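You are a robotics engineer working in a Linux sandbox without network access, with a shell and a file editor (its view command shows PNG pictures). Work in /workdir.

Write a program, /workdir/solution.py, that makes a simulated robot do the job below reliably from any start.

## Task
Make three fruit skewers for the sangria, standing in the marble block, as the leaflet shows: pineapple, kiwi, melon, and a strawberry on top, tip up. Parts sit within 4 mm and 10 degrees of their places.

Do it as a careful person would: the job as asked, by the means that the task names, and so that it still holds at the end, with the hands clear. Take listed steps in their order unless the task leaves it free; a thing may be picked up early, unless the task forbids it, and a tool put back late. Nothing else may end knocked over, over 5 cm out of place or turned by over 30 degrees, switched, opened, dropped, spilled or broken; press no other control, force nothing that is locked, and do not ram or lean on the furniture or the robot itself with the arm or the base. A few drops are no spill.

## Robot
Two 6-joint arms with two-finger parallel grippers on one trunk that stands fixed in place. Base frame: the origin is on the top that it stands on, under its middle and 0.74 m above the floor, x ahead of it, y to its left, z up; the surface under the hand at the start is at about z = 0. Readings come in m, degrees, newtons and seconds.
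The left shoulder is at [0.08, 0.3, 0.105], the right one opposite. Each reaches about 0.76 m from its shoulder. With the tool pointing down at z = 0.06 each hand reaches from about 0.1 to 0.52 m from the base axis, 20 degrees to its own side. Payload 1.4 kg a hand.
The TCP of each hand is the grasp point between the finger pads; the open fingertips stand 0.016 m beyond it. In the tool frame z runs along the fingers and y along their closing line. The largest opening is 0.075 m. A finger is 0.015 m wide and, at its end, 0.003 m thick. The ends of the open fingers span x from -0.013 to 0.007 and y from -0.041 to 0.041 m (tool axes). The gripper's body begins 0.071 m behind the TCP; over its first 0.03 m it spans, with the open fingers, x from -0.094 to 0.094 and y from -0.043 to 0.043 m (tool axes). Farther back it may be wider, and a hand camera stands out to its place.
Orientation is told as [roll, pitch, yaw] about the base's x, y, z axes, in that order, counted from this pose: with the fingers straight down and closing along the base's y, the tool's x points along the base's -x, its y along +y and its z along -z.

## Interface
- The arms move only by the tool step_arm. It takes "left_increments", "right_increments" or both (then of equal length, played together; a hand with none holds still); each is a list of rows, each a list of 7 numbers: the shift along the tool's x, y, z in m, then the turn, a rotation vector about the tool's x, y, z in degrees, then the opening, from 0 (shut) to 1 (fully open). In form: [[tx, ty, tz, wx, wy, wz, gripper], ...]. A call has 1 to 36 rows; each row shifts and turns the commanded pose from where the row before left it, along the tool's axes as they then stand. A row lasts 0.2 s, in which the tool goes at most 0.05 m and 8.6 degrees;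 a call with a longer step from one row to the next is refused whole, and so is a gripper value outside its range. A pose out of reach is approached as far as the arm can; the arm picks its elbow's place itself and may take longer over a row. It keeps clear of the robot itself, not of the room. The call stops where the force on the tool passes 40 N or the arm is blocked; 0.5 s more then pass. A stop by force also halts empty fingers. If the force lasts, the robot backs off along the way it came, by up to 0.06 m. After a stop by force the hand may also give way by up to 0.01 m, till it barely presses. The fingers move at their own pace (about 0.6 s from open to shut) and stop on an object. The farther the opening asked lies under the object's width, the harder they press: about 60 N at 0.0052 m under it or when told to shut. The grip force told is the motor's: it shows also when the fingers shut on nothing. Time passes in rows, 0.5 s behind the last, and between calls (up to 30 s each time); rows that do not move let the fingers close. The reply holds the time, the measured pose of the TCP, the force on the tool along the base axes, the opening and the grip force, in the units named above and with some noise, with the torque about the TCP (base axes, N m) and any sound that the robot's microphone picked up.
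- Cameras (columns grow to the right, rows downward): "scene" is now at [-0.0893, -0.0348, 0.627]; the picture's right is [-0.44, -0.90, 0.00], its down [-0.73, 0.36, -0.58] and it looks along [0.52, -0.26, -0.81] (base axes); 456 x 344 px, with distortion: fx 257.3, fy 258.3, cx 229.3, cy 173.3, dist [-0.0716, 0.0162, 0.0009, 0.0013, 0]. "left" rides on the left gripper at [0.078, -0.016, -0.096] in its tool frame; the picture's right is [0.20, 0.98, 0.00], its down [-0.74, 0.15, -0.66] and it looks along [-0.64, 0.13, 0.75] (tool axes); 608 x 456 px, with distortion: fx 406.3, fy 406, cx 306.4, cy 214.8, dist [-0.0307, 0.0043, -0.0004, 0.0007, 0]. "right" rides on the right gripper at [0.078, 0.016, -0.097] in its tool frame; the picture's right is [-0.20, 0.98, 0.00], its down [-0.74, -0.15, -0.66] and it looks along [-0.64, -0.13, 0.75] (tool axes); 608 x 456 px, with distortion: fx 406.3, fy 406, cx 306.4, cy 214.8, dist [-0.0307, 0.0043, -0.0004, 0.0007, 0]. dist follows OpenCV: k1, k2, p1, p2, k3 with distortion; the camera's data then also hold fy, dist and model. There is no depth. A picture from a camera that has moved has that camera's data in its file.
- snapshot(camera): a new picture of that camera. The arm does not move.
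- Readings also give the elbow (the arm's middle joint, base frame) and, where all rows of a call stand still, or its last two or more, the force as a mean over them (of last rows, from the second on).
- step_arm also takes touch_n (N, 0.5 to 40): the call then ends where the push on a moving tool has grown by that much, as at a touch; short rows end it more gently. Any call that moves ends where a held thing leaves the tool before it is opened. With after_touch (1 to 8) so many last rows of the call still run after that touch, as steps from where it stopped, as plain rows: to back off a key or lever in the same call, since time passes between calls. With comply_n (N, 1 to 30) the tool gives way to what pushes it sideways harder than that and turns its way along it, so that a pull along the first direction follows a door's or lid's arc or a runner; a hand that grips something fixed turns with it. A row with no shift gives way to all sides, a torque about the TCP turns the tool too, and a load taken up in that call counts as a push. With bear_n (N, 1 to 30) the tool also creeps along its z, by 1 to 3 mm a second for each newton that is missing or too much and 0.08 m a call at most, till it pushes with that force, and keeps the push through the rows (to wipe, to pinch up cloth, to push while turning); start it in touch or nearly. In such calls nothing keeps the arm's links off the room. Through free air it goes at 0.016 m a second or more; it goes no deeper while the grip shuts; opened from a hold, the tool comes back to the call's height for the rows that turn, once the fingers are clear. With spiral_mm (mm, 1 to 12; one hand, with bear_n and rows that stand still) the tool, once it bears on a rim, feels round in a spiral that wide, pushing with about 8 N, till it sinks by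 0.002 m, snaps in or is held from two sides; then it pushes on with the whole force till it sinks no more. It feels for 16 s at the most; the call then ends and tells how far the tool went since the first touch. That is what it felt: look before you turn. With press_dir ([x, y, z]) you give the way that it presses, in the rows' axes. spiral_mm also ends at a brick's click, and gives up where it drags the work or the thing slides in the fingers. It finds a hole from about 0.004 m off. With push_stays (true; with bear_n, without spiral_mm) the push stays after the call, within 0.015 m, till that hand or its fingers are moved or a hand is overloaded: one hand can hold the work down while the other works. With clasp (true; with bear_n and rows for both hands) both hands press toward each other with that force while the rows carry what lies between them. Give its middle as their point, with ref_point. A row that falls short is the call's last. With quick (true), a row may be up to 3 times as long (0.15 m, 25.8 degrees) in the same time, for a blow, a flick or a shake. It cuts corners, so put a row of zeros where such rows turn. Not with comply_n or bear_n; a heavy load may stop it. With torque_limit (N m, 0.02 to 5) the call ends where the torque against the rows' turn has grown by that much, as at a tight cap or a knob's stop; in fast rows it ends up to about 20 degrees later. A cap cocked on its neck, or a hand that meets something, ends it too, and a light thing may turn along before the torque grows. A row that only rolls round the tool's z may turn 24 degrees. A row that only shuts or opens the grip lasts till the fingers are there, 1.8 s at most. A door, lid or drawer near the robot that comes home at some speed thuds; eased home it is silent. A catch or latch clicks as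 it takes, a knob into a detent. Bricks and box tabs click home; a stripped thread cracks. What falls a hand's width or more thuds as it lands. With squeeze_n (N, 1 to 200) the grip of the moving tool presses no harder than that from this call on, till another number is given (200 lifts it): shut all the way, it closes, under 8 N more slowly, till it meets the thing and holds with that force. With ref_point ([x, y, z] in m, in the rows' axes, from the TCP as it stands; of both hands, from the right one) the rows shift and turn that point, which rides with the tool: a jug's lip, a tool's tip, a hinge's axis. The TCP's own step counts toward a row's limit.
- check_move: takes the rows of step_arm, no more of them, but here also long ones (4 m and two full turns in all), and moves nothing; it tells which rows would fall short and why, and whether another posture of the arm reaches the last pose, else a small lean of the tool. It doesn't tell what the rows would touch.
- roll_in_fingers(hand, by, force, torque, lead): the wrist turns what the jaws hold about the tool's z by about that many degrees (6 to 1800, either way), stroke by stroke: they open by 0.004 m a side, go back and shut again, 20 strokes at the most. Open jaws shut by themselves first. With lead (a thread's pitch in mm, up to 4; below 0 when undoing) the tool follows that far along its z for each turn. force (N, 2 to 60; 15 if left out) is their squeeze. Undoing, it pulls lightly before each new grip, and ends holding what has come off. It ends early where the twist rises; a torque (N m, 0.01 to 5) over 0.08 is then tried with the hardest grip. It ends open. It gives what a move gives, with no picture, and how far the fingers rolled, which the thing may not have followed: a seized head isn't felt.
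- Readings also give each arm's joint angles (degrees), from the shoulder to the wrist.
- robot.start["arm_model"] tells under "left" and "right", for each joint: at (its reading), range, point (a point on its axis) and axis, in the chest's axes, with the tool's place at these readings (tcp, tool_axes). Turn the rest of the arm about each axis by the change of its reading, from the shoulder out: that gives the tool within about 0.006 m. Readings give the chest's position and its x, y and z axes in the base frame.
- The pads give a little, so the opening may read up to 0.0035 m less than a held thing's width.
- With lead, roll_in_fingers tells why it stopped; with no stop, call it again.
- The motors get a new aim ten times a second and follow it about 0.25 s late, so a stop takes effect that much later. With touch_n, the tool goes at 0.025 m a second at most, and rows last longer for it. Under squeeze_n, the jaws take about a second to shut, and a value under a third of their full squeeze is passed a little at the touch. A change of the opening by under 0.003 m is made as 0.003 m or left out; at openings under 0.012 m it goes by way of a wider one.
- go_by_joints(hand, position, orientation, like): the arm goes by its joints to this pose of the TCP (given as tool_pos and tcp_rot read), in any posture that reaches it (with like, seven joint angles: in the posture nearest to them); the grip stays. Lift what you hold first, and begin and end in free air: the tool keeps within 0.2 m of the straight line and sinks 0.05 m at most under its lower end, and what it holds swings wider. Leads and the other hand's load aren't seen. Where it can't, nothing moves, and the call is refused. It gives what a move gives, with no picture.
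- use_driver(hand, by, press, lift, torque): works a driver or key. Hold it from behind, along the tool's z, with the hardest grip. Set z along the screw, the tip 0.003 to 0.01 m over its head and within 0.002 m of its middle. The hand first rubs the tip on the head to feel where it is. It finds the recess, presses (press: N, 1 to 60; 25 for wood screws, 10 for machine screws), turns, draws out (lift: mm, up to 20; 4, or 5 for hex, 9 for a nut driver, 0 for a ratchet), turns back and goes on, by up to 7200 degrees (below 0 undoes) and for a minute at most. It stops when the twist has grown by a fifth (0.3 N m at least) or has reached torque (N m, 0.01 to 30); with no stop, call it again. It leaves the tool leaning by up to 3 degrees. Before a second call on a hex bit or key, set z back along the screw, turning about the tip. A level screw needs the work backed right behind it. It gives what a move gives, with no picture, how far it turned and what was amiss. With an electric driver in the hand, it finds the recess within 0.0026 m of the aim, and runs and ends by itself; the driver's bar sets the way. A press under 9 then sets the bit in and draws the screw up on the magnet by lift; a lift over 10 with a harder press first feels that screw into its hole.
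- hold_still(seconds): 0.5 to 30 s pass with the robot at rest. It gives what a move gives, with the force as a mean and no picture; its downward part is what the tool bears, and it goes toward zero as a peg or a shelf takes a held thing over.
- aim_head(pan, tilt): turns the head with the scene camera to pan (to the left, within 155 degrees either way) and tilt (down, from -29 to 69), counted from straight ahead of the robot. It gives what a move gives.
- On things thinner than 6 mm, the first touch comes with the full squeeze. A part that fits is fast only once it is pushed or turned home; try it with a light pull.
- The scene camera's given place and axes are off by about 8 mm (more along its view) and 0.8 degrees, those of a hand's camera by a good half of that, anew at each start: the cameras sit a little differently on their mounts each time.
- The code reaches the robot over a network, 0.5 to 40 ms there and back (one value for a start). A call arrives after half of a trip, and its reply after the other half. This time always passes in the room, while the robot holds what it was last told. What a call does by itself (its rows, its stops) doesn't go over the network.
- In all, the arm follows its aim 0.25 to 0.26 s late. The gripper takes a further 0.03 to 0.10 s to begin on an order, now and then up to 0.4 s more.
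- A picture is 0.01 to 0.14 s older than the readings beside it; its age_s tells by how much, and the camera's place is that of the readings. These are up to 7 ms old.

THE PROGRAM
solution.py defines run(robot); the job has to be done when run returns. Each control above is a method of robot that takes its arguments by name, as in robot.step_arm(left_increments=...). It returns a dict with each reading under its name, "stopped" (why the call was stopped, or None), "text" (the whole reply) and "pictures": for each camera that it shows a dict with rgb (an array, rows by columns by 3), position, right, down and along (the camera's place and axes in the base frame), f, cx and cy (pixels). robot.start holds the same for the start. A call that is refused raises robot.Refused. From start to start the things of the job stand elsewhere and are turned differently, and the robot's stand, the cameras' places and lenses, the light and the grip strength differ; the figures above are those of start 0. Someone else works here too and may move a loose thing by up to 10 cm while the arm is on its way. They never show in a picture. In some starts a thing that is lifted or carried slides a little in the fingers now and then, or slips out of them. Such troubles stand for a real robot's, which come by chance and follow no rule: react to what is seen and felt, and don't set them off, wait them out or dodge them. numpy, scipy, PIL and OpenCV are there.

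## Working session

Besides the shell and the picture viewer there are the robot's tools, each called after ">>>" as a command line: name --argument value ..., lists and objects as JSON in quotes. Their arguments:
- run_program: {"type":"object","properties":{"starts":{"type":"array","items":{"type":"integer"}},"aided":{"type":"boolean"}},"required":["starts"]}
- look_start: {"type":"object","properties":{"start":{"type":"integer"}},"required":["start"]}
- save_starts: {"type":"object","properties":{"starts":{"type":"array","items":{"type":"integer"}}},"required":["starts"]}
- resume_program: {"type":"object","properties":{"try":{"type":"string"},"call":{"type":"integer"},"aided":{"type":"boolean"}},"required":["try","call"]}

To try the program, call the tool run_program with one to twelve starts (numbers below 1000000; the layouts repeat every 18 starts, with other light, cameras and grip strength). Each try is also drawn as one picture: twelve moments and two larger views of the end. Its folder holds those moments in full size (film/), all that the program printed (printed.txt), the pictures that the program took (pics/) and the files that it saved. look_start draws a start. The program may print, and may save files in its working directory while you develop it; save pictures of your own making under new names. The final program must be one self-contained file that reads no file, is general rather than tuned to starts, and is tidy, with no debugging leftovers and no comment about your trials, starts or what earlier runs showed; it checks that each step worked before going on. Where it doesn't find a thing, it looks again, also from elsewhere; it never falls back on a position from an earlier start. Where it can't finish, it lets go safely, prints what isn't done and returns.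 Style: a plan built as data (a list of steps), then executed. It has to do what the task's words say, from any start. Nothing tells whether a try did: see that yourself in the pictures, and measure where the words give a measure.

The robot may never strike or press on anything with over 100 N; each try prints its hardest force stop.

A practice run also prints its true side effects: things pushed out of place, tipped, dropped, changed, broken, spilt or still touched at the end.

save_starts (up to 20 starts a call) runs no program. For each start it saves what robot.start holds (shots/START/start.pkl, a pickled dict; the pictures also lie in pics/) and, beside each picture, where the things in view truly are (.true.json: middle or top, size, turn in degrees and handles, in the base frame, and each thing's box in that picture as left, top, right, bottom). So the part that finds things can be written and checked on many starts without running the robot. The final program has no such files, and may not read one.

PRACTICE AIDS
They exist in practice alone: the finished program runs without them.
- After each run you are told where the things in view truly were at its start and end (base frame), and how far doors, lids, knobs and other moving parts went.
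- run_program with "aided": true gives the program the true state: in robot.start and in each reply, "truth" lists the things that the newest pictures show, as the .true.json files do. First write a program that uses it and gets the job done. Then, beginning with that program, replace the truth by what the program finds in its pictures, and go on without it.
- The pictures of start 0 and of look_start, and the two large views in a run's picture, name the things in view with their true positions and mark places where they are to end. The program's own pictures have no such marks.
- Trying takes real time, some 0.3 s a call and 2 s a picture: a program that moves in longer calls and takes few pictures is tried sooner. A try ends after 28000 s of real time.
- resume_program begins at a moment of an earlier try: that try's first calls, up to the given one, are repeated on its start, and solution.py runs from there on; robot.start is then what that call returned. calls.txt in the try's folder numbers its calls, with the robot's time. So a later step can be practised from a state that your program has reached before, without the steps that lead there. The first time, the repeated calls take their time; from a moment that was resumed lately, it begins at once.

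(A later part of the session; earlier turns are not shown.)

```bash
cd /workdir && sed -n 1400,1791p solution.py
```

```text
    def reaches(self, arm, thing, tools):
        """Readings (approach, lifted, near, there) and costs of taking a thing up or setting it down, by tool pose."""
        shape = thing.shape
        poses = np.stack([approach(shape, tools), lifted(shape, tools), approach(shape, tools, True), tools], 1)
        return self.space(arm, self.opening_for(shape), without=[thing]).rate(poses, self.leeway * 7 * MM)

    def pickups(self, arm, thing, tilts):
        """Yaws, and the readings and costs (tilts by yaws) of taking a thing up."""
        shape, place = thing.shape, thing.pose
        natural = heading((place[:3, 3] - arm.shoulder) @ place[:3, :3])
        yaws = natural + PICK_YAWS if shape.round else natural - wrap(natural, np.pi / 2) + np.array([-90, 0, 90]) * DEG
        q, costs = self.reaches(arm, thing, place @ hand_on(shape, *np.reshape(np.meshgrid(yaws, tilts), (2, -1))))
        return yaws, q[:, 0].reshape(len(tilts), -1, 6), costs.reshape(len(tilts), -1)

    def deliveries(self, arm, shape, hole, grips):
        """Yaws, and the readings and costs (grips by yaws) of bringing a part, held by each grip, to its seat."""
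        base, axis, rim, place = self.seat(shape, hole)
        frame = base.pose @ axis
        yaws = heading((frame[:3, 3] - arm.shoulder) @ frame[:3, :3]) - heading(grips[0, :3, 2]) + YAWS
        twist, depth = twist_for(shape, yaws)
        if shape is SKEWER:
            stations = [(2 * HOVER, yaws), (0, yaws), (place - rim, yaws)]
        else:
            stations = [(HOVER, yaws), (ENGAGED, yaws),
                        ((ENGAGED - depth) / 2, yaws + twist / 2), (-depth, yaws + twist)]
        places = [pose(np.outer(rim + height, UP), np.outer(yaw, UP)) for height, yaw in stations]
        poses = frame @ np.stack(places, 1) @ grips[:, None, None]
        space = self.space(arm, shape.width + LETTING_GO, without=[arm.load])
        q, costs = space.rate(poses.reshape(-1, len(places), 4, 4), 7 * MM)
        return yaws, q[:, 0], costs.reshape(len(grips), -1) + 4 * abs(twist)

    def efforts(self, shape, things, holes):
        """Costs (arms by holes by things by tilts) of bringing things to holes in one go."""
        grasp, costs = grasp_of(shape), []
        grips = hand_on(shape, 0, grasp.tilts)
        for arm in self.arms:
            up = np.array([self.pickups(arm, thing, grasp.tilts)[2].min(1) for thing in things])
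            down = np.array([self.deliveries(arm, shape, hole, grips)[2].min(1) for hole in holes])
            bother = 2 * (not arm.calibrated) + 0.3 * (abs(arm.q - PARKED).max() < 5 * DEG)
            costs.append(up + down[:, None] + ((grasp.tilts - grasp.best_tilt) / (14 * DEG)) ** 2 + bother)
        return self.varied(np.array(costs))

    def choose(self, shape, hole):
        """The arm, part and tilt for this hole that leave the most for the holes still to come, or None."""
        things, level = self.spare(shape), len(self.stacks[hole])
        holes = [hole] + [other for other, stack in enumerate(self.stacks) if other != hole and len(stack) == level]
        costs = self.efforts(shape, things, holes)
        table = costs.min((0, 3)).clip(max=100)
        table[0] = 1.1 * table[0] - 200
        pick = linear_sum_assignment(table)[1][0]
        side, tilt = np.unravel_index(costs[:, 0, pick].argmin(), costs[:, 0, pick].shape)
        if np.isfinite(costs[side, 0, pick, tilt]):
            return self.arms[side], things[pick], grasp_of(shape).tilts[tilt]

    def free_spots(self, shape):
        """Where a part may be set down: empty slots of the holder, or places where fruit has stood."""
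        spots = [self.holder.pose @ pose((x * MM, 0, SLOT_FLOOR)) for x in SLOTS] if shape is SKEWER else self.vacated
        taken = [thing.pose[:3, 3] for thing in self.things() if thing is not self.holder]
        return [Body(shape, spot) for spot in spots if cdist([spot[:3, 3]], taken).min() > 0.046]

    def relocate(self, things, spots, onward):
        """Move one of the things to one of the spots, each with its onward cost; tells whether there was a way."""
        costs = []
        for arm in self.arms:
            up = np.array([self.pickups(arm, thing, ANY_TILTS)[2].min(1) for thing in things])
            down = np.array([self.pickups(arm, spot, ANY_TILTS)[2].min(1) for spot in spots])
            costs.append(up[:, None] + down + np.reshape(onward, (-1, 1)) + (ANY_TILTS / (30 * DEG) - 0.5) ** 2)
        costs = self.varied(np.array(costs))
        if np.isinf(costs.min()):
            return False
        side, pick, spot, tilt = np.unravel_index(costs.argmin(), costs.shape)
        self.take(self.arms[side], things[pick], ANY_TILTS[tilt])
        self.set_down(self.arms[side], [spots[spot]])
        return True

    def bring_nearer(self, shape, hole):
        """Move a part that cannot be brought to a hole in one go to a spot from which it can."""
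        spots = self.free_spots(shape)
        if not spots:
            return False
        return self.relocate(self.spare(shape), spots, self.efforts(shape, spots, [hole]).min((0, 1, 3)))

    def make_room(self, part):
        """Move away a fruit that crowds a part."""
        def apart(body):
            return norm(body.pose[:2, 3] - part.pose[:2, 3])

        neighbours = [thing for thing in self.loose if thing.shape is not SKEWER and 0 < apart(thing) < 0.07]
        for neighbour in sorted(neighbours, key=apart):
            spots = [spot for spot in self.free_spots(neighbour.shape) if apart(spot) > 0.07]
            if spots and self.relocate([neighbour], spots, 0):
                return

    def close_in(self, arm, thing, goal):
        """Readings along a straight and free way of the open fingers toward a thing."""
        path = arm.straight(goal)
        if self.space(arm, without=[thing]).clearance(path)[:, 0].min() < self.leeway * 3 * MM:
            raise Trouble(f'something stands too near the {thing.shape.name}')
        return path

    def seize(self, arm, thing, tilt):
        """Shut the fingers on a thing; it is looked at on the way, and the last stretch is felt."""
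        shape, grasp = thing.shape, grasp_of(thing.shape)
        self.calibrate(arm)
        arm.open(self.opening_for(shape))
        yaws, q, costs = self.pickups(arm, thing, [tilt])
        grip = hand_on(shape, yaws[self.go_best(arm, q[0], costs[0])], tilt)
        self.see(arm, thing, thing.parent or thing)
        for near in (False, False, True, True):
            station = approach(shape, thing.pose @ grip, near)
            if norm(change(arm.pose, station)[:3]) > 6 * MM:
                arm.follow([self.close_in(arm, thing, station)], 0.012)
                self.see(arm, thing, thing.parent or thing)
        if arm.creep(self.close_in(arm, thing, thing.pose @ grip)) < STALLED:
            arm.settle(thing.pose @ grip, grasp.pad, 1.0 * MM, arm.pose[:3, 1])
            arm.shut(grasp.force)
        if not arm.grips(shape):
            arm.open(self.opening_for(shape))
            arm.follow([arm.straight(station)], 0.012)
            raise Unseen(thing)

    def take(self, arm, thing, tilt):
        self.seize(arm, thing, tilt)
        self.remove(thing)
        arm.hold(thing, grasp_of(thing.shape))
        arm.follow([arm.straight(lifted(thing.shape, arm.pose))], 0.012)

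    def remove(self, thing):
        """Note that a loose thing has left its place."""
        self.loose.remove(thing)
        if thing.shape is not SKEWER:
            self.vacated.append(pose((*thing.pose[:2, 3], PLATE_FLOOR)))

    def set_down(self, arm, spots):
        """Stand the part in the hand on the handiest of the spots, and let go."""
        part, shape = arm.load, arm.load.shape
        if not spots:
            raise Trouble(f'there is no room to set the {shape.name} down')
        turns = pose(MM * UP, np.outer(np.arange(0, 360, 10) * DEG, UP))
        places = np.vstack([spot.pose @ turns for spot in spots])
        q, costs = self.reaches(arm, part, places @ inverse(part.value))
        place = places[self.go_best(arm, q[:, 1], costs)]
        self.look(arm, part)
        tool = place @ inverse(part.value)
        arm.settle(lifted(shape, tool), part.value[:3, 3], MM)
        if arm.creep(arm.straight(tool)) > 2 * STALLED:
            arm.follow([arm.straight(lifted(shape, tool))], 0.012)
            raise Trouble(f'something is in the way of the {shape.name}')
        self.note_loose(part, part.pose)
        arm.release(self.opening_for(shape))
        self.withdraw(arm)

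    def join(self, arm, hole):
        """Put the part in the hand into its hole or onto its skewer, and let go."""
        part, shape = arm.load, arm.load.shape
        base, axis, rim, place = self.seat(shape, hole)
        if self.unsure(arm, base):
            q, costs = self.deliveries(arm, shape, hole, inverse(part.value)[None])[1:]
            point, tool = carry(base.pose @ axis, 0.05 * UP), arm.tool(q[costs.argmin()])
            self.inspect(arm, [base, part, self.block], point, *arm.bearing(tool, point), 0.27)
        yaws, q, costs = self.deliveries(arm, shape, hole, inverse(part.value)[None])
        yaw = yaws[self.go_best(arm, q, costs[0])]
        twist, depth = twist_for(shape, yaw)
        ahead = (inverse(base.pose @ axis) @ arm.pose)[:3, 2] * (1, 1, 0)

        def tool_at(height):
            turned = yaw + np.interp(height - rim, (-depth, ENGAGED), (twist, 0))
            return base.pose @ axis @ pose(aim + height * UP, turned * UP) @ inverse(part.value)

        def offset():
            return (inverse(base.pose @ axis) @ part.pose)[:3, 3] - aim - rim * UP

        # The camera judges worst along its line of sight, so a part that does not go on is tried nearer and farther.
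        for aim in np.outer((0, -1, 1, -2, 2, -3, 3), ahead / norm(ahead)) * (1.4 if shape is SKEWER else 2.2) * MM:
            self.see(arm, base, part)
            arm.follow([arm.straight(tool_at(rim + CLOSE))], 0.005)
            for _ in range(4):
                arm.settle(tool_at(rim + CLOSE), part.value[:3, 3], 0.5 * MM)
                self.see(arm, base, part)
                if norm(offset()[:2]) < 1.0 * MM and abs(offset()[2] - CLOSE) < 2.5 * MM:
                    break
            else:
                raise Trouble(f'the {shape.name} does not come to rest over its place')
            above = pose((HOVER - CLOSE) * UP) @ arm.pose
            arm.follow([arm.straight(tool_at(rim + ENGAGED))], 0.004)
            if not self.look(arm, part, base) and offset()[2] < ENGAGED / 2 and norm((offset() + aim / 2)[:2]) < 4 * MM:
                break
            arm.follow([arm.straight(above)], 0.008)
        else:
            raise Trouble(f'the {shape.name} does not go on')
        way_down = [tool_at(height) for height in np.linspace(rim + offset()[2], place + MM, 16)[1:]]
        self.advance(arm, self.space(arm, shape.width + LETTING_GO, without=[part]), way_down, 6 * MM, 0.008)
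        self.note_seated(part, hole)
        arm.release(shape.width + LETTING_GO + 0.016 * (shape is SKEWER))
        self.withdraw(arm)

    def note_seated(self, part, hole):
        base, axis, _, place = self.seat(part.shape, hole)
        if part.shape is SKEWER:
            part.put(axis @ pose(place * UP), IN_HOLE, base)
        else:
            part.put(pose(place * UP, heading((inverse(base.pose) @ part.pose)[:3, 0]) * UP), ON_SKEWER, base)
        self.stacks[hole].append(part)

    def note_loose(self, part, spot):
        if part.shape is SKEWER:
            part.put(inverse(self.holder.pose) @ spot, IN_SLOT, self.holder)
        else:
            part.put(pose((*spot[:2, 3], PLATE_FLOOR), heading(spot[:3, 0]) * UP), ON_PLATE)
        self.loose.append(part)

    def confirm(self, arm, part):
        """See that a part stands where it is thought to, on what carries it."""
        point = part.point(0.05 * (part.shape is SKEWER))
        self.inspect(arm, [part, part.parent, self.block], point, arm.bearing(arm.pose, point)[0], 25 * DEG, 0.26)

    def search_dropped(self, arm):
        """A part that has left the fingers may have sunk onto its seat or into a slot; else it is sought below."""
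        part, shape, point = arm.load, arm.load.shape, arm.load.point(0)

        def beneath(place):
            return norm((place[:3, 3] - point)[:2]) < 0.012

        holes = [hole for hole, stack in enumerate(self.stacks)
                 if len(stack) == PARTS.index(shape) and beneath(self.hole_pose(hole))]
        slots = [spot.pose for spot in self.free_spots(SKEWER) if shape is SKEWER and beneath(spot.pose)]
        if holes:
            self.note_seated(part, holes[0])
        elif slots:
            self.note_loose(part, slots[0])
        arm.release(self.opening_for(shape))
        self.withdraw(arm)
        self.hints.append((1, shape, point * (1, 1, 0)))
        if holes or slots:
            try:
                self.confirm(arm, part)
            except Unseen:
                (self.stacks[holes[0]] if holes else self.loose).remove(part)

    def astray(self, hole):
        """How far the top of a stack stands beside its hole's axis."""
        top = self.stacks[hole][-1]
        return (top.point(top.shape.height / 2) - self.hole_pose(hole)[:3, 3]) * (1, 1, 0)

    def straighten(self, arm, hole):
        """Take a skewer that leans in its hole by its top part, and bring that over the hole."""
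        skewer, *_, top = self.stacks[hole]
        self.leeway, tilts = 1.0, FRUIT_GRASP.tilts
        costs = self.pickups(arm, top, tilts)[2].min(1) + ((tilts - FRUIT_GRASP.best_tilt) / (14 * DEG)) ** 2
        self.seize(arm, top, tilts[costs.argmin()])
        goal = pose(-self.astray(hole)) @ arm.pose
        try:
            arm.follow([arm.straight(goal)], 0.004)
            arm.settle(goal, FRUIT_GRASP.pad, 0.7 * MM)
        finally:
            arm.open(self.opening_for(top.shape))
            skewer.put(pose((HOLES[hole] * MM, 0, HOLE_FLOOR)), IN_HOLE, self.block)
            self.withdraw(arm)

    # ---- steps

    def prepare(self):
        """Get the arms out of the way, find everything and learn the errors of the arm that is nearest."""
        for arm in self.arms:
            if not arm.anchored and abs(arm.q - PARKED).max() > 5 * DEG:
                self.draw_back(arm)
                self.park(arm)
        self.survey()
        if not self.spare(SKEWER):
            places = [pose((x * MM, 0, SLOT_FLOOR)) for x in SLOTS]
            self.loose += [Thing(self.belief, SKEWER, place, IN_SLOT, self.holder) for place in places]
        arm = self.nearest_arm(self.block.point(0))
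        self.calibrate(arm)
        self.sight_skewers(arm)
        for shape in FRUITS:
            self.gather(shape, len(HOLES))
        self.order = sorted(range(len(HOLES)), key=lambda hole: -norm(self.hole_pose(hole)[:3, 3] - arm.shoulder))

    def add(self, shape, rank):
        """Add a part to the skewer of this rank, counted from the far end of the block."""
        if not self.order or self.confirmed[rank] < PARTS.index(shape):
            raise Blocked('what belongs beneath it is missing')
        hole, level = self.order[rank], PARTS.index(shape)
        arm = next((arm for arm in self.arms if arm.load), None)
        if arm and arm.load.shape is not shape:
            raise Blocked(f'the {arm.load.shape.name} is still in the hand')
        if len(self.stacks[hole]) == level:
            arm = arm or self.fetch(shape, hole)
            self.join(arm, hole)
        part = self.stacks[hole][level]
        self.confirm(arm or self.nearest_arm(part.point(0)), part)
        self.confirmed[rank] = level + 1

    def fetch(self, shape, hole):
        """Take up a part for a hole, and tell with which arm."""
        if shape is not SKEWER:
            self.gather(shape, 1)
        if not self.spare(shape):
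            raise Trouble(f'no {shape.name} is to be found')
        for leeway in (1, 1, TIGHT, TIGHT, TIGHT):
            self.leeway = leeway
            choice = self.choose(shape, hole)
            if choice:
                self.take(*choice)
                return choice[0]
            if not self.bring_nearer(shape, hole) and leeway == TIGHT:
                self.make_room(self.spare(shape)[0])
        raise Trouble(f'no {shape.name} can be brought there')

    def check(self, rank):
        """Measure a finished skewer from two sides, and set it upright if it leans."""
        if self.confirmed[rank] < len(PARTS):
            raise Blocked('the skewer is not finished')
        hole = self.order[rank]
        skewer, *_, beneath, top = self.stacks[hole]
        arm = self.nearest_arm(top.point(0))
        for _ in range(2):
            skewer.loosen(IN_HOLE)
            for yaw in (30, -30):
                self.inspect(arm, [top, beneath, self.block], top.point(0), yaw * DEG, 30 * DEG, 0.26)
            if norm(self.astray(hole)) < 3.5 * MM:
                return
            self.straighten(arm, hole)
        raise Trouble('the skewer keeps leaning')

    def finish(self):
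        self.let_go()
        for arm in self.arms:
            self.park(arm)

    def let_go(self):
        for arm in self.arms:
            if arm.load:
                self.set_down(arm, self.free_spots(arm.load.shape))

    def recover(self, trouble):
        """Bring what is known up to date after a failure; a part that keeps failing is set down, to be taken anew."""
        for arm in self.arms:
            if arm.load and not arm.grips(arm.load.shape):
                self.search_dropped(arm)
            elif arm.load:
                self.rise(arm)
                self.look(arm)
        thing = getattr(trouble, 'thing', None)
        if thing in self.loose and thing.shape is not SKEWER:
            self.remove(thing)
            self.hints.append((1, thing.shape, thing.point(0)))
            self.gather(thing.shape, len(self.spare(thing.shape)) + 1)
        elif thing:
            for arm in self.arms:
                self.rise(arm)
            self.survey()
            arm = next((arm for arm in self.arms if arm.load), self.nearest_arm(self.block.point(0)))
            self.inspect(arm, [self.block], self.block.point(BLOCK.height), distance=0.32)
            self.sight_skewers(arm)
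        if self.failures % 3 == 0:
            self.let_go()


Step = namedtuple('Step', 'text skill arguments')
PLAN = ([Step('finding the block, the skewers and the fruit', Job.prepare, ())]
        + [Step(f'{shape.name} {rank + 1}', Job.add, (shape, rank)) for shape in PARTS for rank in range(len(HOLES))]
        + [Step(f'checking skewer {rank + 1}', Job.check, (rank,)) for rank in range(len(HOLES))]
        + [Step('taking the hands away', Job.finish, ())])
ATTEMPTS = 6


def carry_out(job, step):
    """Try a step until it has worked, and tell whether it did."""
    job.failures = 0
    while job.failures < ATTEMPTS:
        try:
            step.skill(job, *step.arguments)
            return True
        except Blocked:
            break
        except Trouble as trouble:
            print(f'{step.text}: {trouble}')
            job.failures += 1
            try:
                job.recover(trouble)
            except Trouble as further:
                print(f'{step.text}: {further}')
    return False


def run(robot):
    job = Job(robot)
    undone = [step for step in PLAN if not carry_out(job, step)]
    if undone:
        undone = [step for step in PLAN if (step in undone or step is PLAN[-1]) and not carry_out(job, step)]
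    print('Not done: ' + ', '.join(step.text for step in undone) if undone else 'All three skewers are made.')
```

>>> run_program --starts '[2000,2001,2002,2003,2004,2005,2006,2007,2008,2009,2010,2011]'

```text
start 2000: the program ran to its end; ended at 757 s after 450 calls; force stops 0; side effects: none; picture: runs/027_start2000/film.png
truly, at the start (base frame, m): marble skewer block middle [0.24, -0.337, 0.016], turned 13.0 degrees; skewer middle [0.454, -0.174, 0.086], turned -105.0 degrees; pineapple chunk middle [0.169, -0.118, 0.015], turned 95.0 degrees; kiwi round middle [0.338, -0.509, 0.013], turned 53.0 degrees; melon ball middle [0.309, -0.199, 0.017], turned 61.0 degrees; hulled strawberry middle [0.303, -0.577, 0.021], turned 19.0 degrees; skewer middle [0.439, -0.227, 0.086], turned -105.0 degrees; pineapple chunk middle [0.165, -0.193, 0.015], turned 27.0 degrees; kiwi round middle [0.402, -0.542, 0.013], turned -15.0 degrees; melon ball middle [0.24, -0.121, 0.017], turned -7.0 degrees; hulled strawberry middle [0.368, -0.61, 0.021], turned -49.0 degrees; skewer middle [0.425, -0.28, 0.086], turned -105.0 degrees; pineapple chunk middle [0.274, -0.477, 0.015], turned -66.0 degrees; kiwi round middle [0.312, -0.124, 0.013], turned -58.0 degrees; melon ball middle [0.239, -0.544, 0.017], turned -100.0 degrees; hulled strawberry middle [0.237, -0.196, 0.021], turned -92.0 degrees
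truly, at the end (base frame, m): marble skewer block middle [0.24, -0.337, 0.016], turned 13.0 degrees; kiwi round middle [0.313, -0.32, 0.085], turned 86.0 degrees; melon ball middle [0.313, -0.318, 0.104], turned 43.0 degrees; hulled strawberry middle [0.167, -0.353, 0.132], turned 37.0 degrees; kiwi round middle [0.167, -0.353, 0.085], turned -12.0 degrees; melon ball middle [0.241, -0.337, 0.104], turned -84.0 degrees; hulled strawberry middle [0.313, -0.319, 0.132], turned -6.0 degrees; kiwi round middle [0.241, -0.337, 0.085], turned -105.0 degrees; melon ball middle [0.166, -0.353, 0.104], turned -97.0 degrees; hulled strawberry middle [0.24, -0.337, 0.132], turned -88.0 degrees
All three skewers are made.

start 2001: the program ran to its end; ended at 819 s after 464 calls; force stops 0; side effects: none; picture: runs/027_start2001/film.png
truly, at the start (base frame, m): marble skewer block middle [0.188, -0.065, 0.016], turned 141.0 degrees; skewer middle [0.388, -0.024, 0.086], turned -87.0 degrees; pineapple chunk middle [0.226, 0.298, 0.015], turned 70.0 degrees; kiwi round middle [0.324, -0.26, 0.013], turned 90.0 degrees; melon ball middle [0.319, 0.164, 0.017], turned 36.0 degrees; hulled strawberry middle [0.338, -0.334, 0.021], turned 56.0 degrees; skewer middle [0.392, -0.079, 0.086], turned -87.0 degrees; pineapple chunk middle [0.191, 0.23, 0.015], turned 2.0 degrees; kiwi round middle [0.395, -0.247, 0.013], turned 22.0 degrees; melon ball middle [0.29, 0.265, 0.017], turned -32.0 degrees; hulled strawberry middle [0.409, -0.322, 0.021], turned -12.0 degrees; skewer middle [0.395, -0.133, 0.086], turned -87.0 degrees; pineapple chunk middle [0.253, -0.272, 0.015], turned -29.0 degrees; kiwi round middle [0.354, 0.232, 0.013], turned -83.0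 degrees; melon ball middle [0.267, -0.347, 0.017], turned -63.0 degrees; hulled strawberry middle [0.255, 0.197, 0.021], turned -117.0 degrees
truly, at the end (base frame, m): marble skewer block middle [0.188, -0.065, 0.016], turned 141.0 degrees; skewer middle [0.246, -0.112, 0.09], turned -64.0 degrees; pineapple chunk middle [0.245, -0.112, 0.067], turned 52.0 degrees; kiwi round middle [0.187, -0.065, 0.085], turned 156.0 degrees; melon ball middle [0.128, -0.016, 0.104], turned -15.0 degrees; hulled strawberry middle [0.13, -0.017, 0.132], turned 144.0 degrees; skewer middle [0.187, -0.064, 0.09], turned -95.0 degrees; pineapple chunk middle [0.186, -0.064, 0.067], turned -42.0 degrees; kiwi round middle [0.13, -0.017, 0.085], turned 92.0 degrees; melon ball middle [0.187, -0.063, 0.104], turned -124.0 degrees; hulled strawberry middle [0.247, -0.112, 0.132], turned 40.0 degrees; skewer middle [0.129, -0.017, 0.09], turned -93.0 degrees; pineapple chunk middle [0.129, -0.017, 0.067], turned 52.0 degrees; kiwi round middle [0.246, -0.111, 0.085], turned -126.0 degrees; melon ball middle [0.246, -0.113, 0.104], turned -51.0 degrees; hulled strawberry middle [0.187, -0.063, 0.132], turned -122.0 degrees
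All three skewers are made.

start 2002: the program ran to its end; ended at 791 s after 449 calls; force stops 0; side effects: none; picture: runs/027_start2002/film.png
truly, at the start (base frame, m): marble skewer block middle [0.237, -0.28, 0.016], turned 163.0 degrees; skewer middle [0.448, -0.311, 0.086], turned -101.0 degrees; pineapple chunk middle [0.19, -0.039, 0.015], turned 111.0 degrees; kiwi round middle [0.261, -0.554, 0.013], turned 94.0 degrees; melon ball middle [0.349, -0.078, 0.017], turned 77.0 degrees; hulled strawberry middle [0.279, -0.627, 0.021], turned 60.0 degrees; skewer middle [0.438, -0.363, 0.086], turned -101.0 degrees; pineapple chunk middle [0.209, -0.113, 0.015], turned 43.0 degrees; kiwi round middle [0.331, -0.536, 0.013], turned 26.0 degrees; melon ball middle [0.26, -0.022, 0.017], turned 9.0 degrees; hulled strawberry middle [0.349, -0.61, 0.021], turned -8.0 degrees; skewer middle [0.427, -0.417, 0.086], turned -101.0 degrees; pineapple chunk middle [0.191, -0.571, 0.015], turned -25.0 degrees; kiwi round middle [0.33, -0.004, 0.013], turned -42.0 degrees; melon ball middle [0.209, -0.644, 0.017], turned -59.0 degrees; hulled strawberry middle [0.279, -0.095, 0.021], turned -76.0 degrees
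truly, at the end (base frame, m): marble skewer block middle [0.237, -0.28, 0.016], turned 163.0 degrees; kiwi round middle [0.165, -0.258, 0.085], turned 156.0 degrees; melon ball middle [0.236, -0.28, 0.104], turned 46.0 degrees; hulled strawberry middle [0.165, -0.259, 0.132], turned 126.0 degrees; kiwi round middle [0.237, -0.281, 0.085], turned 62.0 degrees; melon ball middle [0.309, -0.303, 0.104], turned -55.0 degrees; hulled strawberry middle [0.238, -0.281, 0.132], turned 15.0 degrees; pineapple chunk middle [0.236, -0.281, 0.067], turned -18.0 degrees; kiwi round middle [0.309, -0.303, 0.085], turned -101.0 degrees; melon ball middle [0.167, -0.258, 0.104], turned 20.0 degrees; hulled strawberry middle [0.309, -0.304, 0.132], turned -120.0 degrees
All three skewers are made.

start 2003: the program ran to its end; ended at 728 s after 467 calls; force stops 0; side effects: none; picture: runs/027_start2003/film.png
truly, at the start (base frame, m): marble skewer block middle [0.295, -0.37, 0.016], turned -157.0 degrees; skewer middle [0.458, -0.309, 0.086], turned -89.0 degrees; pineapple chunk middle [0.313, -0.066, 0.015], turned 93.0 degrees; kiwi round middle [0.237, -0.53, 0.013], turned 88.0 degrees; melon ball middle [0.451, -0.153, 0.017], turned 59.0 degrees; hulled strawberry middle [0.247, -0.606, 0.021], turned 54.0 degrees; skewer middle [0.459, -0.364, 0.086], turned -89.0 degrees; pineapple chunk middle [0.307, -0.142, 0.015], turned 25.0 degrees; kiwi round middle [0.308, -0.521, 0.013], turned 20.0 degrees; melon ball middle [0.385, -0.072, 0.017], turned -9.0 degrees; hulled strawberry middle [0.318, -0.596, 0.021], turned -14.0 degrees; skewer middle [0.461, -0.419, 0.086], turned -89.0 degrees; pineapple chunk middle [0.166, -0.54, 0.015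], turned -31.0 degrees; kiwi round middle [0.457, -0.077, 0.013], turned -60.0 degrees; melon ball middle [0.176, -0.615, 0.017], turned -65.0 degrees; hulled strawberry middle [0.379, -0.148, 0.021], turned -94.0 degrees
truly, at the end (base frame, m): marble skewer block middle [0.295, -0.37, 0.016], turned -157.0 degrees; pineapple chunk middle [0.295, -0.37, 0.067], turned 116.0 degrees; kiwi round middle [0.227, -0.399, 0.085], turned 100.0 degrees; melon ball middle [0.364, -0.339, 0.104], turned 42.0 degrees; hulled strawberry middle [0.227, -0.4, 0.132], turned 83.0 degrees; pineapple chunk middle [0.365, -0.34, 0.067], turned 25.0 degrees; kiwi round middle [0.296, -0.37, 0.085], turned 15.0 degrees; melon ball middle [0.295, -0.368, 0.104], turned -70.0 degrees; hulled strawberry middle [0.295, -0.37, 0.132], turned 3.0 degrees; pineapple chunk middle [0.226, -0.399, 0.067], turned -64.0 degrees; kiwi round middle [0.365, -0.34, 0.085], turned -79.0 degrees; melon ball middle [0.227, -0.399, 0.104], turned -17.0 degrees; hulled strawberry middle [0.365, -0.34, 0.132], turned -126.0 degrees
All three skewers are made.

start 2004: the program ran to its end; ended at 947 s after 581 calls; force stops 0; side effects: none; picture: runs/027_start2004/film.png
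truly, at the start (base frame, m): marble skewer block middle [0.233, -0.297, 0.016], turned 173.0 degrees; skewer middle [0.41, -0.273, 0.086], turned -79.0 degrees; pineapple chunk middle [0.169, -0.013, 0.015], turned 90.0 degrees; kiwi round middle [0.297, -0.536, 0.013], turned 81.0 degrees; melon ball middle [0.304, -0.105, 0.017], turned 56.0 degrees; hulled strawberry middle [0.298, -0.612, 0.021], turned 47.0 degrees; skewer middle [0.42, -0.327, 0.086], turned -79.0 degrees; pineapple chunk middle [0.161, -0.088, 0.015], turned 22.0 degrees; kiwi round middle [0.369, -0.535, 0.013], turned 13.0 degrees; melon ball middle [0.241, -0.021, 0.017], turned -12.0 degrees; hulled strawberry middle [0.37, -0.611, 0.021], turned -21.0 degrees; skewer middle [0.431, -0.381, 0.086], turned -79.0 degrees; pineapple chunk middle [0.225, -0.538, 0.015], turned -38.0 degrees; kiwi round middle [0.312, -0.029, 0.013], turned -63.0 degrees; melon ball middle [0.226, -0.613, 0.017], turned -72.0 degrees; hulled strawberry middle [0.232, -0.096, 0.021], turned -97.0 degrees
truly, at the end (base frame, m): marble skewer block middle [0.233, -0.297, 0.016], turned 173.0 degrees; skewer middle [0.308, -0.306, 0.09], turned -83.0 degrees; pineapple chunk middle [0.308, -0.305, 0.067], turned -6.0 degrees; kiwi round middle [0.234, -0.296, 0.085], turned 125.0 degrees; melon ball middle [0.307, -0.305, 0.104], turned 27.0 degrees; hulled strawberry middle [0.235, -0.297, 0.132], turned 80.0 degrees; pineapple chunk middle [0.234, -0.296, 0.067], turned -4.0 degrees; kiwi round middle [0.159, -0.289, 0.085], turned 52.0 degrees; melon ball middle [0.233, -0.297, 0.104], turned -72.0 degrees; hulled strawberry middle [0.16, -0.288, 0.132], turned 24.0 degrees; pineapple chunk middle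 [0.159, -0.289, 0.067], turned -3.0 degrees; kiwi round middle [0.309, -0.305, 0.085], turned -102.0 degrees; melon ball middle [0.158, -0.288, 0.104], turned -97.0 degrees; hulled strawberry middle [0.309, -0.305, 0.132], turned -139.0 degrees
kiwi 3: the kiwi slipped out of the fingers
melon 3: the right arm cannot follow a straight line there
melon 3: the right arm cannot get there
melon 3: the right arm cannot get there
melon 3: the right arm cannot follow a straight line there
melon 3: the right arm cannot get there
melon 3: the right arm cannot get there
melon 3: the right arm cannot follow a straight line there
melon 3: the right arm cannot get there
melon 3: the right arm cannot get there
All three skewers are made.

start 2005: the program ran to its end; ended at 798 s after 475 calls; force stops 0; side effects: none; picture: runs/027_start2005/film.png
truly, at the start (base frame, m): marble skewer block middle [0.28, -0.369, 0.016], turned 156.0 degrees; skewer middle [0.456, -0.303, 0.086], turned -94.0 degrees; pineapple chunk middle [0.25, -0.115, 0.015], turned 104.0 degrees; kiwi round middle [0.296, -0.546, 0.013], turned 88.0 degrees; melon ball middle [0.402, -0.172, 0.017], turned 70.0 degrees; hulled strawberry middle [0.306, -0.621, 0.021], turned 54.0 degrees; skewer middle [0.456, -0.357, 0.086], turned -93.0 degrees; pineapple chunk middle [0.26, -0.191, 0.015], turned 36.0 degrees; kiwi round middle [0.367, -0.537, 0.013], turned 20.0 degrees; melon ball middle [0.321, -0.106, 0.017], turned 2.0 degrees; hulled strawberry middle [0.377, -0.612, 0.021], turned -14.0 degrees; skewer middle [0.447, -0.401, 0.086], turned -94.0 degrees; pineapple chunk middle [0.224, -0.556, 0.015], turned -31.0 degrees; kiwi round middle [0.393, -0.097, 0.013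], turned -49.0 degrees; melon ball middle [0.234, -0.631, 0.017], turned -65.0 degrees; hulled strawberry middle [0.331, -0.181, 0.021], turned -83.0 degrees
truly, at the end (base frame, m): marble skewer block middle [0.28, -0.369, 0.016], turned 156.0 degrees; kiwi round middle [0.28, -0.369, 0.085], turned 106.0 degrees; melon ball middle [0.35, -0.4, 0.104], turned 27.0 degrees; hulled strawberry middle [0.212, -0.34, 0.132], turned 86.0 degrees; kiwi round middle [0.212, -0.339, 0.085], turned 28.0 degrees; melon ball middle [0.28, -0.369, 0.104], turned -73.0 degrees; hulled strawberry middle [0.281, -0.369, 0.132], turned -8.0 degrees; kiwi round middle [0.349, -0.399, 0.085], turned -81.0 degrees; melon ball middle [0.212, -0.339, 0.104], turned -11.0 degrees; hulled strawberry middle [0.35, -0.4, 0.132], turned -127.0 degrees
skewer 2: the holder is not where it was thought to be
All three skewers are made.

start 2006: the program ran to its end; ended at 745 s after 463 calls; force stops 0; side effects: none; picture: runs/027_start2006/film.png
truly, at the start (base frame, m): marble skewer block middle [0.266, -0.315, 0.016], turned -47.0 degrees; skewer middle [0.444, -0.277, 0.086], turned -78.0 degrees; pineapple chunk middle [0.314, -0.057, 0.015], turned 103.0 degrees; kiwi round middle [0.269, -0.511, 0.013], turned 87.0 degrees; melon ball middle [0.465, -0.116, 0.017], turned 69.0 degrees; hulled strawberry middle [0.278, -0.586, 0.021], turned 53.0 degrees; skewer middle [0.454, -0.332, 0.086], turned -77.0 degrees; pineapple chunk middle [0.322, -0.132, 0.015], turned 35.0 degrees; kiwi round middle [0.341, -0.503, 0.013], turned 19.0 degrees; melon ball middle [0.385, -0.049, 0.017], turned 1.0 degrees; hulled strawberry middle [0.349, -0.578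, 0.021], turned -15.0 degrees; skewer middle [0.466, -0.385, 0.086], turned -78.0 degrees; pineapple chunk middle [0.198, -0.519, 0.015], turned -32.0 degrees; kiwi round middle [0.457, -0.041, 0.013], turned -50.0 degrees; melon ball middle [0.206, -0.595, 0.017], turned -66.0 degrees; hulled strawberry middle [0.394, -0.124, 0.021], turned -84.0 degrees
truly, at the end (base frame, m): marble skewer block middle [0.266, -0.315, 0.016], turned -47.0 degrees; kiwi round middle [0.214, -0.26, 0.085], turned 134.0 degrees; melon ball middle [0.215, -0.26, 0.104], turned 73.0 degrees; hulled strawberry middle [0.215, -0.26, 0.132], turned 113.0 degrees; kiwi round middle [0.266, -0.316, 0.085], turned 51.0 degrees; melon ball middle [0.318, -0.37, 0.104], turned -72.0 degrees; hulled strawberry middle [0.267, -0.316, 0.132], turned 9.0 degrees; kiwi round middle [0.317, -0.371, 0.085], turned -75.0 degrees; melon ball middle [0.266, -0.316, 0.104], turned -37.0 degrees; hulled strawberry middle [0.318, -0.371, 0.132], turned -123.0 degrees
All three skewers are made.

start 2007: the program ran to its end; ended at 950 s after 544 calls; force stops 0; side effects: none; picture: runs/027_start2007/film.png
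truly, at the start (base frame, m): marble skewer block middle [0.275, -0.04, 0.016], turned 174.0 degrees; skewer middle [0.463, 0.034, 0.086], turned -92.0 degrees; pineapple chunk middle [0.227, 0.254, 0.015], turned 127.0 degrees; kiwi round middle [0.241, -0.248, 0.013], turned 85.0 degrees; melon ball middle [0.39, 0.26, 0.017], turned 93.0 degrees; hulled strawberry middle [0.248, -0.324, 0.021], turned 51.0 degrees; skewer middle [0.46, -0.021, 0.086], turned -92.0 degrees; pineapple chunk middle [0.265, 0.188, 0.015], turned 59.0 degrees; kiwi round middle [0.313, -0.242, 0.013], turned 17.0 degrees; melon ball middle [0.29, 0.29, 0.017], turned 25.0 degrees; hulled strawberry middle [0.319, -0.318, 0.021], turned -17.0 degrees; skewer middle [0.458, -0.076, 0.086], turned -92.0 degrees; pineapple chunk middle [0.169, -0.255, 0.015], turned -34.0 degrees; kiwi round middle [0.352, 0.326, 0.013], turned -26.0 degrees; melon ball middle [0.176, -0.331, 0.017], turned -68.0 degrees; hulled strawberry middle [0.328, 0.224, 0.021], turned -60.0 degrees
truly, at the end (base frame, m): marble skewer block middle [0.275, -0.04, 0.016], turned 174.0 degrees; skewer middle [0.2, -0.033, 0.09], turned -126.0 degrees; pineapple chunk middle [0.2, -0.032, 0.067], turned -8.0 degrees; kiwi round middle [0.201, -0.033, 0.085], turned 84.0 degrees; melon ball middle [0.349, -0.048, 0.104], turned 26.0 degrees; hulled strawberry middle [0.199, -0.032, 0.132], turned 76.0 degrees; skewer middle [0.276, -0.04, 0.09], turned -106.0 degrees; pineapple chunk middle [0.275, -0.039, 0.067], turned 83.0 degrees; kiwi round middle [0.276, -0.039, 0.085], turned 72.0 degrees; melon ball middle [0.275, -0.04, 0.104], turned -49.0 degrees; hulled strawberry middle [0.35, -0.047, 0.132],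 turned 49.0 degrees; skewer middle [0.349, -0.047, 0.09], turned -129.0 degrees; pineapple chunk middle [0.35, -0.047, 0.067], turned 0.0 degrees; kiwi round middle [0.35, -0.047, 0.085], turned -89.0 degrees; melon ball middle [0.201, -0.032, 0.104], turned 39.0 degrees; hulled strawberry middle [0.277, -0.039, 0.132], turned -102.0 degrees
All three skewers are made.

start 2008: the program ran to its end; ended at 741 s after 459 calls; force stops 0; side effects: none; picture: runs/027_start2008/film.png
truly, at the start (base frame, m): marble skewer block middle [0.248, -0.325, 0.016], turned -134.0 degrees; skewer middle [0.455, -0.281, 0.086], turned -82.0 degrees; pineapple chunk middle [0.274, -0.022, 0.015], turned 93.0 degrees; kiwi round middle [0.383, -0.54, 0.013], turned 73.0 degrees; melon ball middle [0.411, -0.109, 0.017], turned 59.0 degrees; hulled strawberry middle [0.373, -0.615, 0.021], turned 39.0 degrees; skewer middle [0.463, -0.335, 0.086], turned -82.0 degrees; pineapple chunk middle [0.268, -0.098, 0.015], turned 25.0 degrees; kiwi round middle [0.455, -0.549, 0.013], turned 5.0 degrees; melon ball middle [0.345, -0.028, 0.017], turned -9.0 degrees; hulled strawberry middle [0.445, -0.624, 0.021], turned -29.0 degrees; skewer middle [0.471, -0.39, 0.086], turned -82.0 degrees; pineapple chunk middle [0.312, -0.53, 0.015], turned -46.0 degrees; kiwi round middle [0.417, -0.033, 0.013], turned -60.0 degrees; melon ball middle [0.302, -0.606, 0.017], turned -80.0 degrees; hulled strawberry middle [0.34, -0.104, 0.021], turned -94.0 degrees
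truly, at the end (base frame, m): marble skewer block middle [0.248, -0.325, 0.016], turned -134.0 degrees; skewer middle [0.301, -0.27, 0.09], turned -76.0 degrees; pineapple chunk middle [0.197, -0.379, 0.067], turned -42.0 degrees; kiwi round middle [0.197, -0.379, 0.085], turned 95.0 degrees; melon ball middle [0.302, -0.27, 0.104], turned 38.0 degrees; hulled strawberry middle [0.25, -0.325, 0.132], turned 77.0 degrees; pineapple chunk middle [0.248, -0.324, 0.067], turned -41.0 degrees; kiwi round middle [0.3, -0.269, 0.085], turned 24.0 degrees; melon ball middle [0.248, -0.324, 0.104], turned -69.0 degrees; hulled strawberry middle [0.198, -0.379, 0.132], turned -18.0 degrees; skewer middle [0.197, -0.379, 0.09], turned -52.0 degrees; kiwi round middle [0.249, -0.324, 0.085], turned -58.0 degrees; melon ball middle [0.197, -0.378, 0.104], turned -72.0 degrees; hulled strawberry middle [0.301, -0.269, 0.132], turned -121.0 degrees
All three skewers are made.

start 2009: the program ran to its end; ended at 741 s after 460 calls; force stops 0; side effects: none; picture: runs/027_start2009/film.png
truly, at the start (base frame, m): marble skewer block middle [0.277, -0.34, 0.016], turned 8.0 degrees; skewer middle [0.447, -0.31, 0.086], turned -81.0 degrees; pineapple chunk middle [0.181, -0.111, 0.015], turned 120.0 degrees; kiwi round middle [0.365, -0.528, 0.013], turned 82.0 degrees; melon ball middle [0.343, -0.126, 0.017], turned 86.0 degrees; hulled strawberry middle [0.367, -0.604, 0.021], turned 48.0 degrees; skewer middle [0.453, -0.353, 0.086], turned -80.0 degrees; pineapple chunk middle [0.21, -0.181, 0.015], turned 52.0 degrees; kiwi round middle [0.437, -0.526, 0.013], turned 14.0 degrees; melon ball middle [0.248, -0.083, 0.017], turned 18.0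 degrees; hulled strawberry middle [0.439, -0.602, 0.021], turned -20.0 degrees; skewer middle [0.463, -0.407, 0.086], turned -80.0 degrees; pineapple chunk middle [0.293, -0.53, 0.015], turned -37.0 degrees; kiwi round middle [0.314, -0.055, 0.013], turned -33.0 degrees; melon ball middle [0.295, -0.606, 0.017], turned -71.0 degrees; hulled strawberry middle [0.277, -0.153, 0.021], turned -67.0 degrees
truly, at the end (base frame, m): marble skewer block middle [0.277, -0.34, 0.016], turned 8.0 degrees; pineapple chunk middle [0.352, -0.328, 0.067], turned 99.0 degrees; kiwi round middle [0.203, -0.35, 0.085], turned 62.0 degrees; melon ball middle [0.203, -0.35, 0.104], turned 31.0 degrees; hulled strawberry middle [0.204, -0.352, 0.132], turned 68.0 degrees; pineapple chunk middle [0.277, -0.339, 0.067], turned 98.0 degrees; kiwi round middle [0.278, -0.339, 0.085], turned 44.0 degrees; melon ball middle [0.277, -0.34, 0.104], turned -22.0 degrees; hulled strawberry middle [0.352, -0.33, 0.132], turned 2.0 degrees; kiwi round middle [0.352, -0.33, 0.085], turned -64.0 degrees; melon ball middle [0.351, -0.329, 0.104], turned -45.0 degrees; hulled strawberry middle [0.277, -0.34, 0.132], turned -103.0 degrees
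All three skewers are made.

start 2010: the program ran to its end; ended at 919 s after 523 calls; force stops 0; side effects: none; picture: runs/027_start2010/film.png
truly, at the start (base frame, m): marble skewer block middle [0.204, -0.046, 0.016], turned -33.0 degrees; skewer middle [0.367, -0.057, 0.086], turned -83.0 degrees; pineapple chunk middle [0.202, 0.202, 0.015], turned 125.0 degrees; kiwi round middle [0.337, -0.27, 0.013], turned 80.0 degrees; melon ball middle [0.365, 0.203, 0.017], turned 91.0 degrees; hulled strawberry middle [0.338, -0.346, 0.021], turned 46.0 degrees; skewer middle [0.374, -0.112, 0.086], turned -83.0 degrees; pineapple chunk middle [0.238, 0.135, 0.015], turned 57.0 degrees; kiwi round middle [0.409, -0.269, 0.013], turned 12.0 degrees; melon ball middle [0.266, 0.236, 0.017], turned 23.0 degrees; hulled strawberry middle [0.41, -0.345, 0.021], turned -22.0 degrees; skewer middle [0.38, -0.167, 0.086], turned -83.0 degrees; pineapple chunk middle [0.265, -0.27, 0.015], turned -39.0 degrees; kiwi round middle [0.329, 0.27, 0.013], turned -28.0 degrees; melon ball middle [0.266, -0.346, 0.017], turned -73.0 degrees; hulled strawberry middle [0.302, 0.169, 0.021], turned -62.0 degrees
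truly, at the end (base frame, m): marble skewer block middle [0.204, -0.046, 0.016], turned -33.0 degrees; skewer middle [0.267, -0.087, 0.09], turned -81.0 degrees; kiwi round middle [0.266, -0.086, 0.085], turned 128.0 degrees; melon ball middle [0.14, -0.004, 0.104], turned 19.0 degrees; hulled strawberry middle [0.14, -0.004, 0.132], turned 128.0 degrees; skewer middle [0.204, -0.045, 0.09], turned -119.0 degrees; pineapple chunk middle [0.203, -0.046, 0.067], turned 55.0 degrees; kiwi round middle [0.142, -0.005, 0.085], turned 89.0 degrees; melon ball middle [0.266, -0.086, 0.104], turned -43.0 degrees; hulled strawberry middle [0.203, -0.045, 0.132], turned 33.0 degrees; skewer middle [0.141, -0.004, 0.09], turned -21.0 degrees; pineapple chunk middle [0.267, -0.086, 0.067], turned 58.0 degrees; kiwi round middle [0.204, -0.046, 0.085], turned -75.0 degrees; melon ball middle [0.204, -0.045, 0.104], turned -48.0 degrees; hulled strawberry middle [0.266, -0.086, 0.132], turned -70.0 degrees
kiwi 1: the kiwi slipped out of the fingers
All three skewers are made.

start 2011: the program ran to its end; ended at 778 s after 467 calls; force stops 0; side effects: none; picture: runs/027_start2011/film.png
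truly, at the start (base frame, m): marble skewer block middle [0.265, -0.296, 0.016], turned -51.0 degrees; skewer middle [0.423, -0.256, 0.086], turned -77.0 degrees; pineapple chunk middle [0.227, -0.008, 0.015], turned 85.0 degrees; kiwi round middle [0.323, -0.538, 0.013], turned 99.0 degrees; melon ball middle [0.352, -0.112, 0.017], turned 51.0 degrees; hulled strawberry middle [0.348, -0.61, 0.021], turned 65.0 degrees; skewer middle [0.435, -0.309, 0.086], turned -77.0 degrees; pineapple chunk middle [0.212, -0.082, 0.015], turned 17.0 degrees; kiwi round middle [0.391, -0.515, 0.013], turned 31.0 degrees; melon ball middle [0.298, -0.023, 0.017], turned -17.0 degrees; hulled strawberry middle [0.416, -0.586, 0.021], turned -3.0 degrees; skewer middle [0.447, -0.363, 0.086], turned -77.0 degrees; pineapple chunk middle [0.255, -0.562, 0.015], turned -20.0 degrees; kiwi round middle [0.368, -0.038, 0.013], turned -68.0 degrees; melon ball middle [0.28, -0.634, 0.017], turned -54.0 degrees; hulled strawberry middle [0.282, -0.097, 0.021], turned -102.0 degrees
truly, at the end (base frame, m): marble skewer block middle [0.212, -0.259, 0.016], turned -51.0 degrees; kiwi round middle [0.166, -0.199, 0.085], turned -179.0 degrees; melon ball middle [0.213, -0.258, 0.104], turned 51.0 degrees; hulled strawberry middle [0.212, -0.259, 0.132], turned 92.0 degrees; kiwi round middle [0.212, -0.258, 0.085], turned 65.0 degrees; melon ball middle [0.259, -0.317, 0.104], turned -62.0 degrees; hulled strawberry middle [0.166, -0.199, 0.132], turned 73.0 degrees; kiwi round middle [0.259, -0.318, 0.085], turned -104.0 degrees; melon ball middle [0.167, -0.2, 0.104], turned 46.0 degrees; hulled strawberry middle [0.26, -0.318, 0.132], turned -105.0 degrees
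skewer 1: the block is not where it was thought to be
All three skewers are made.
```

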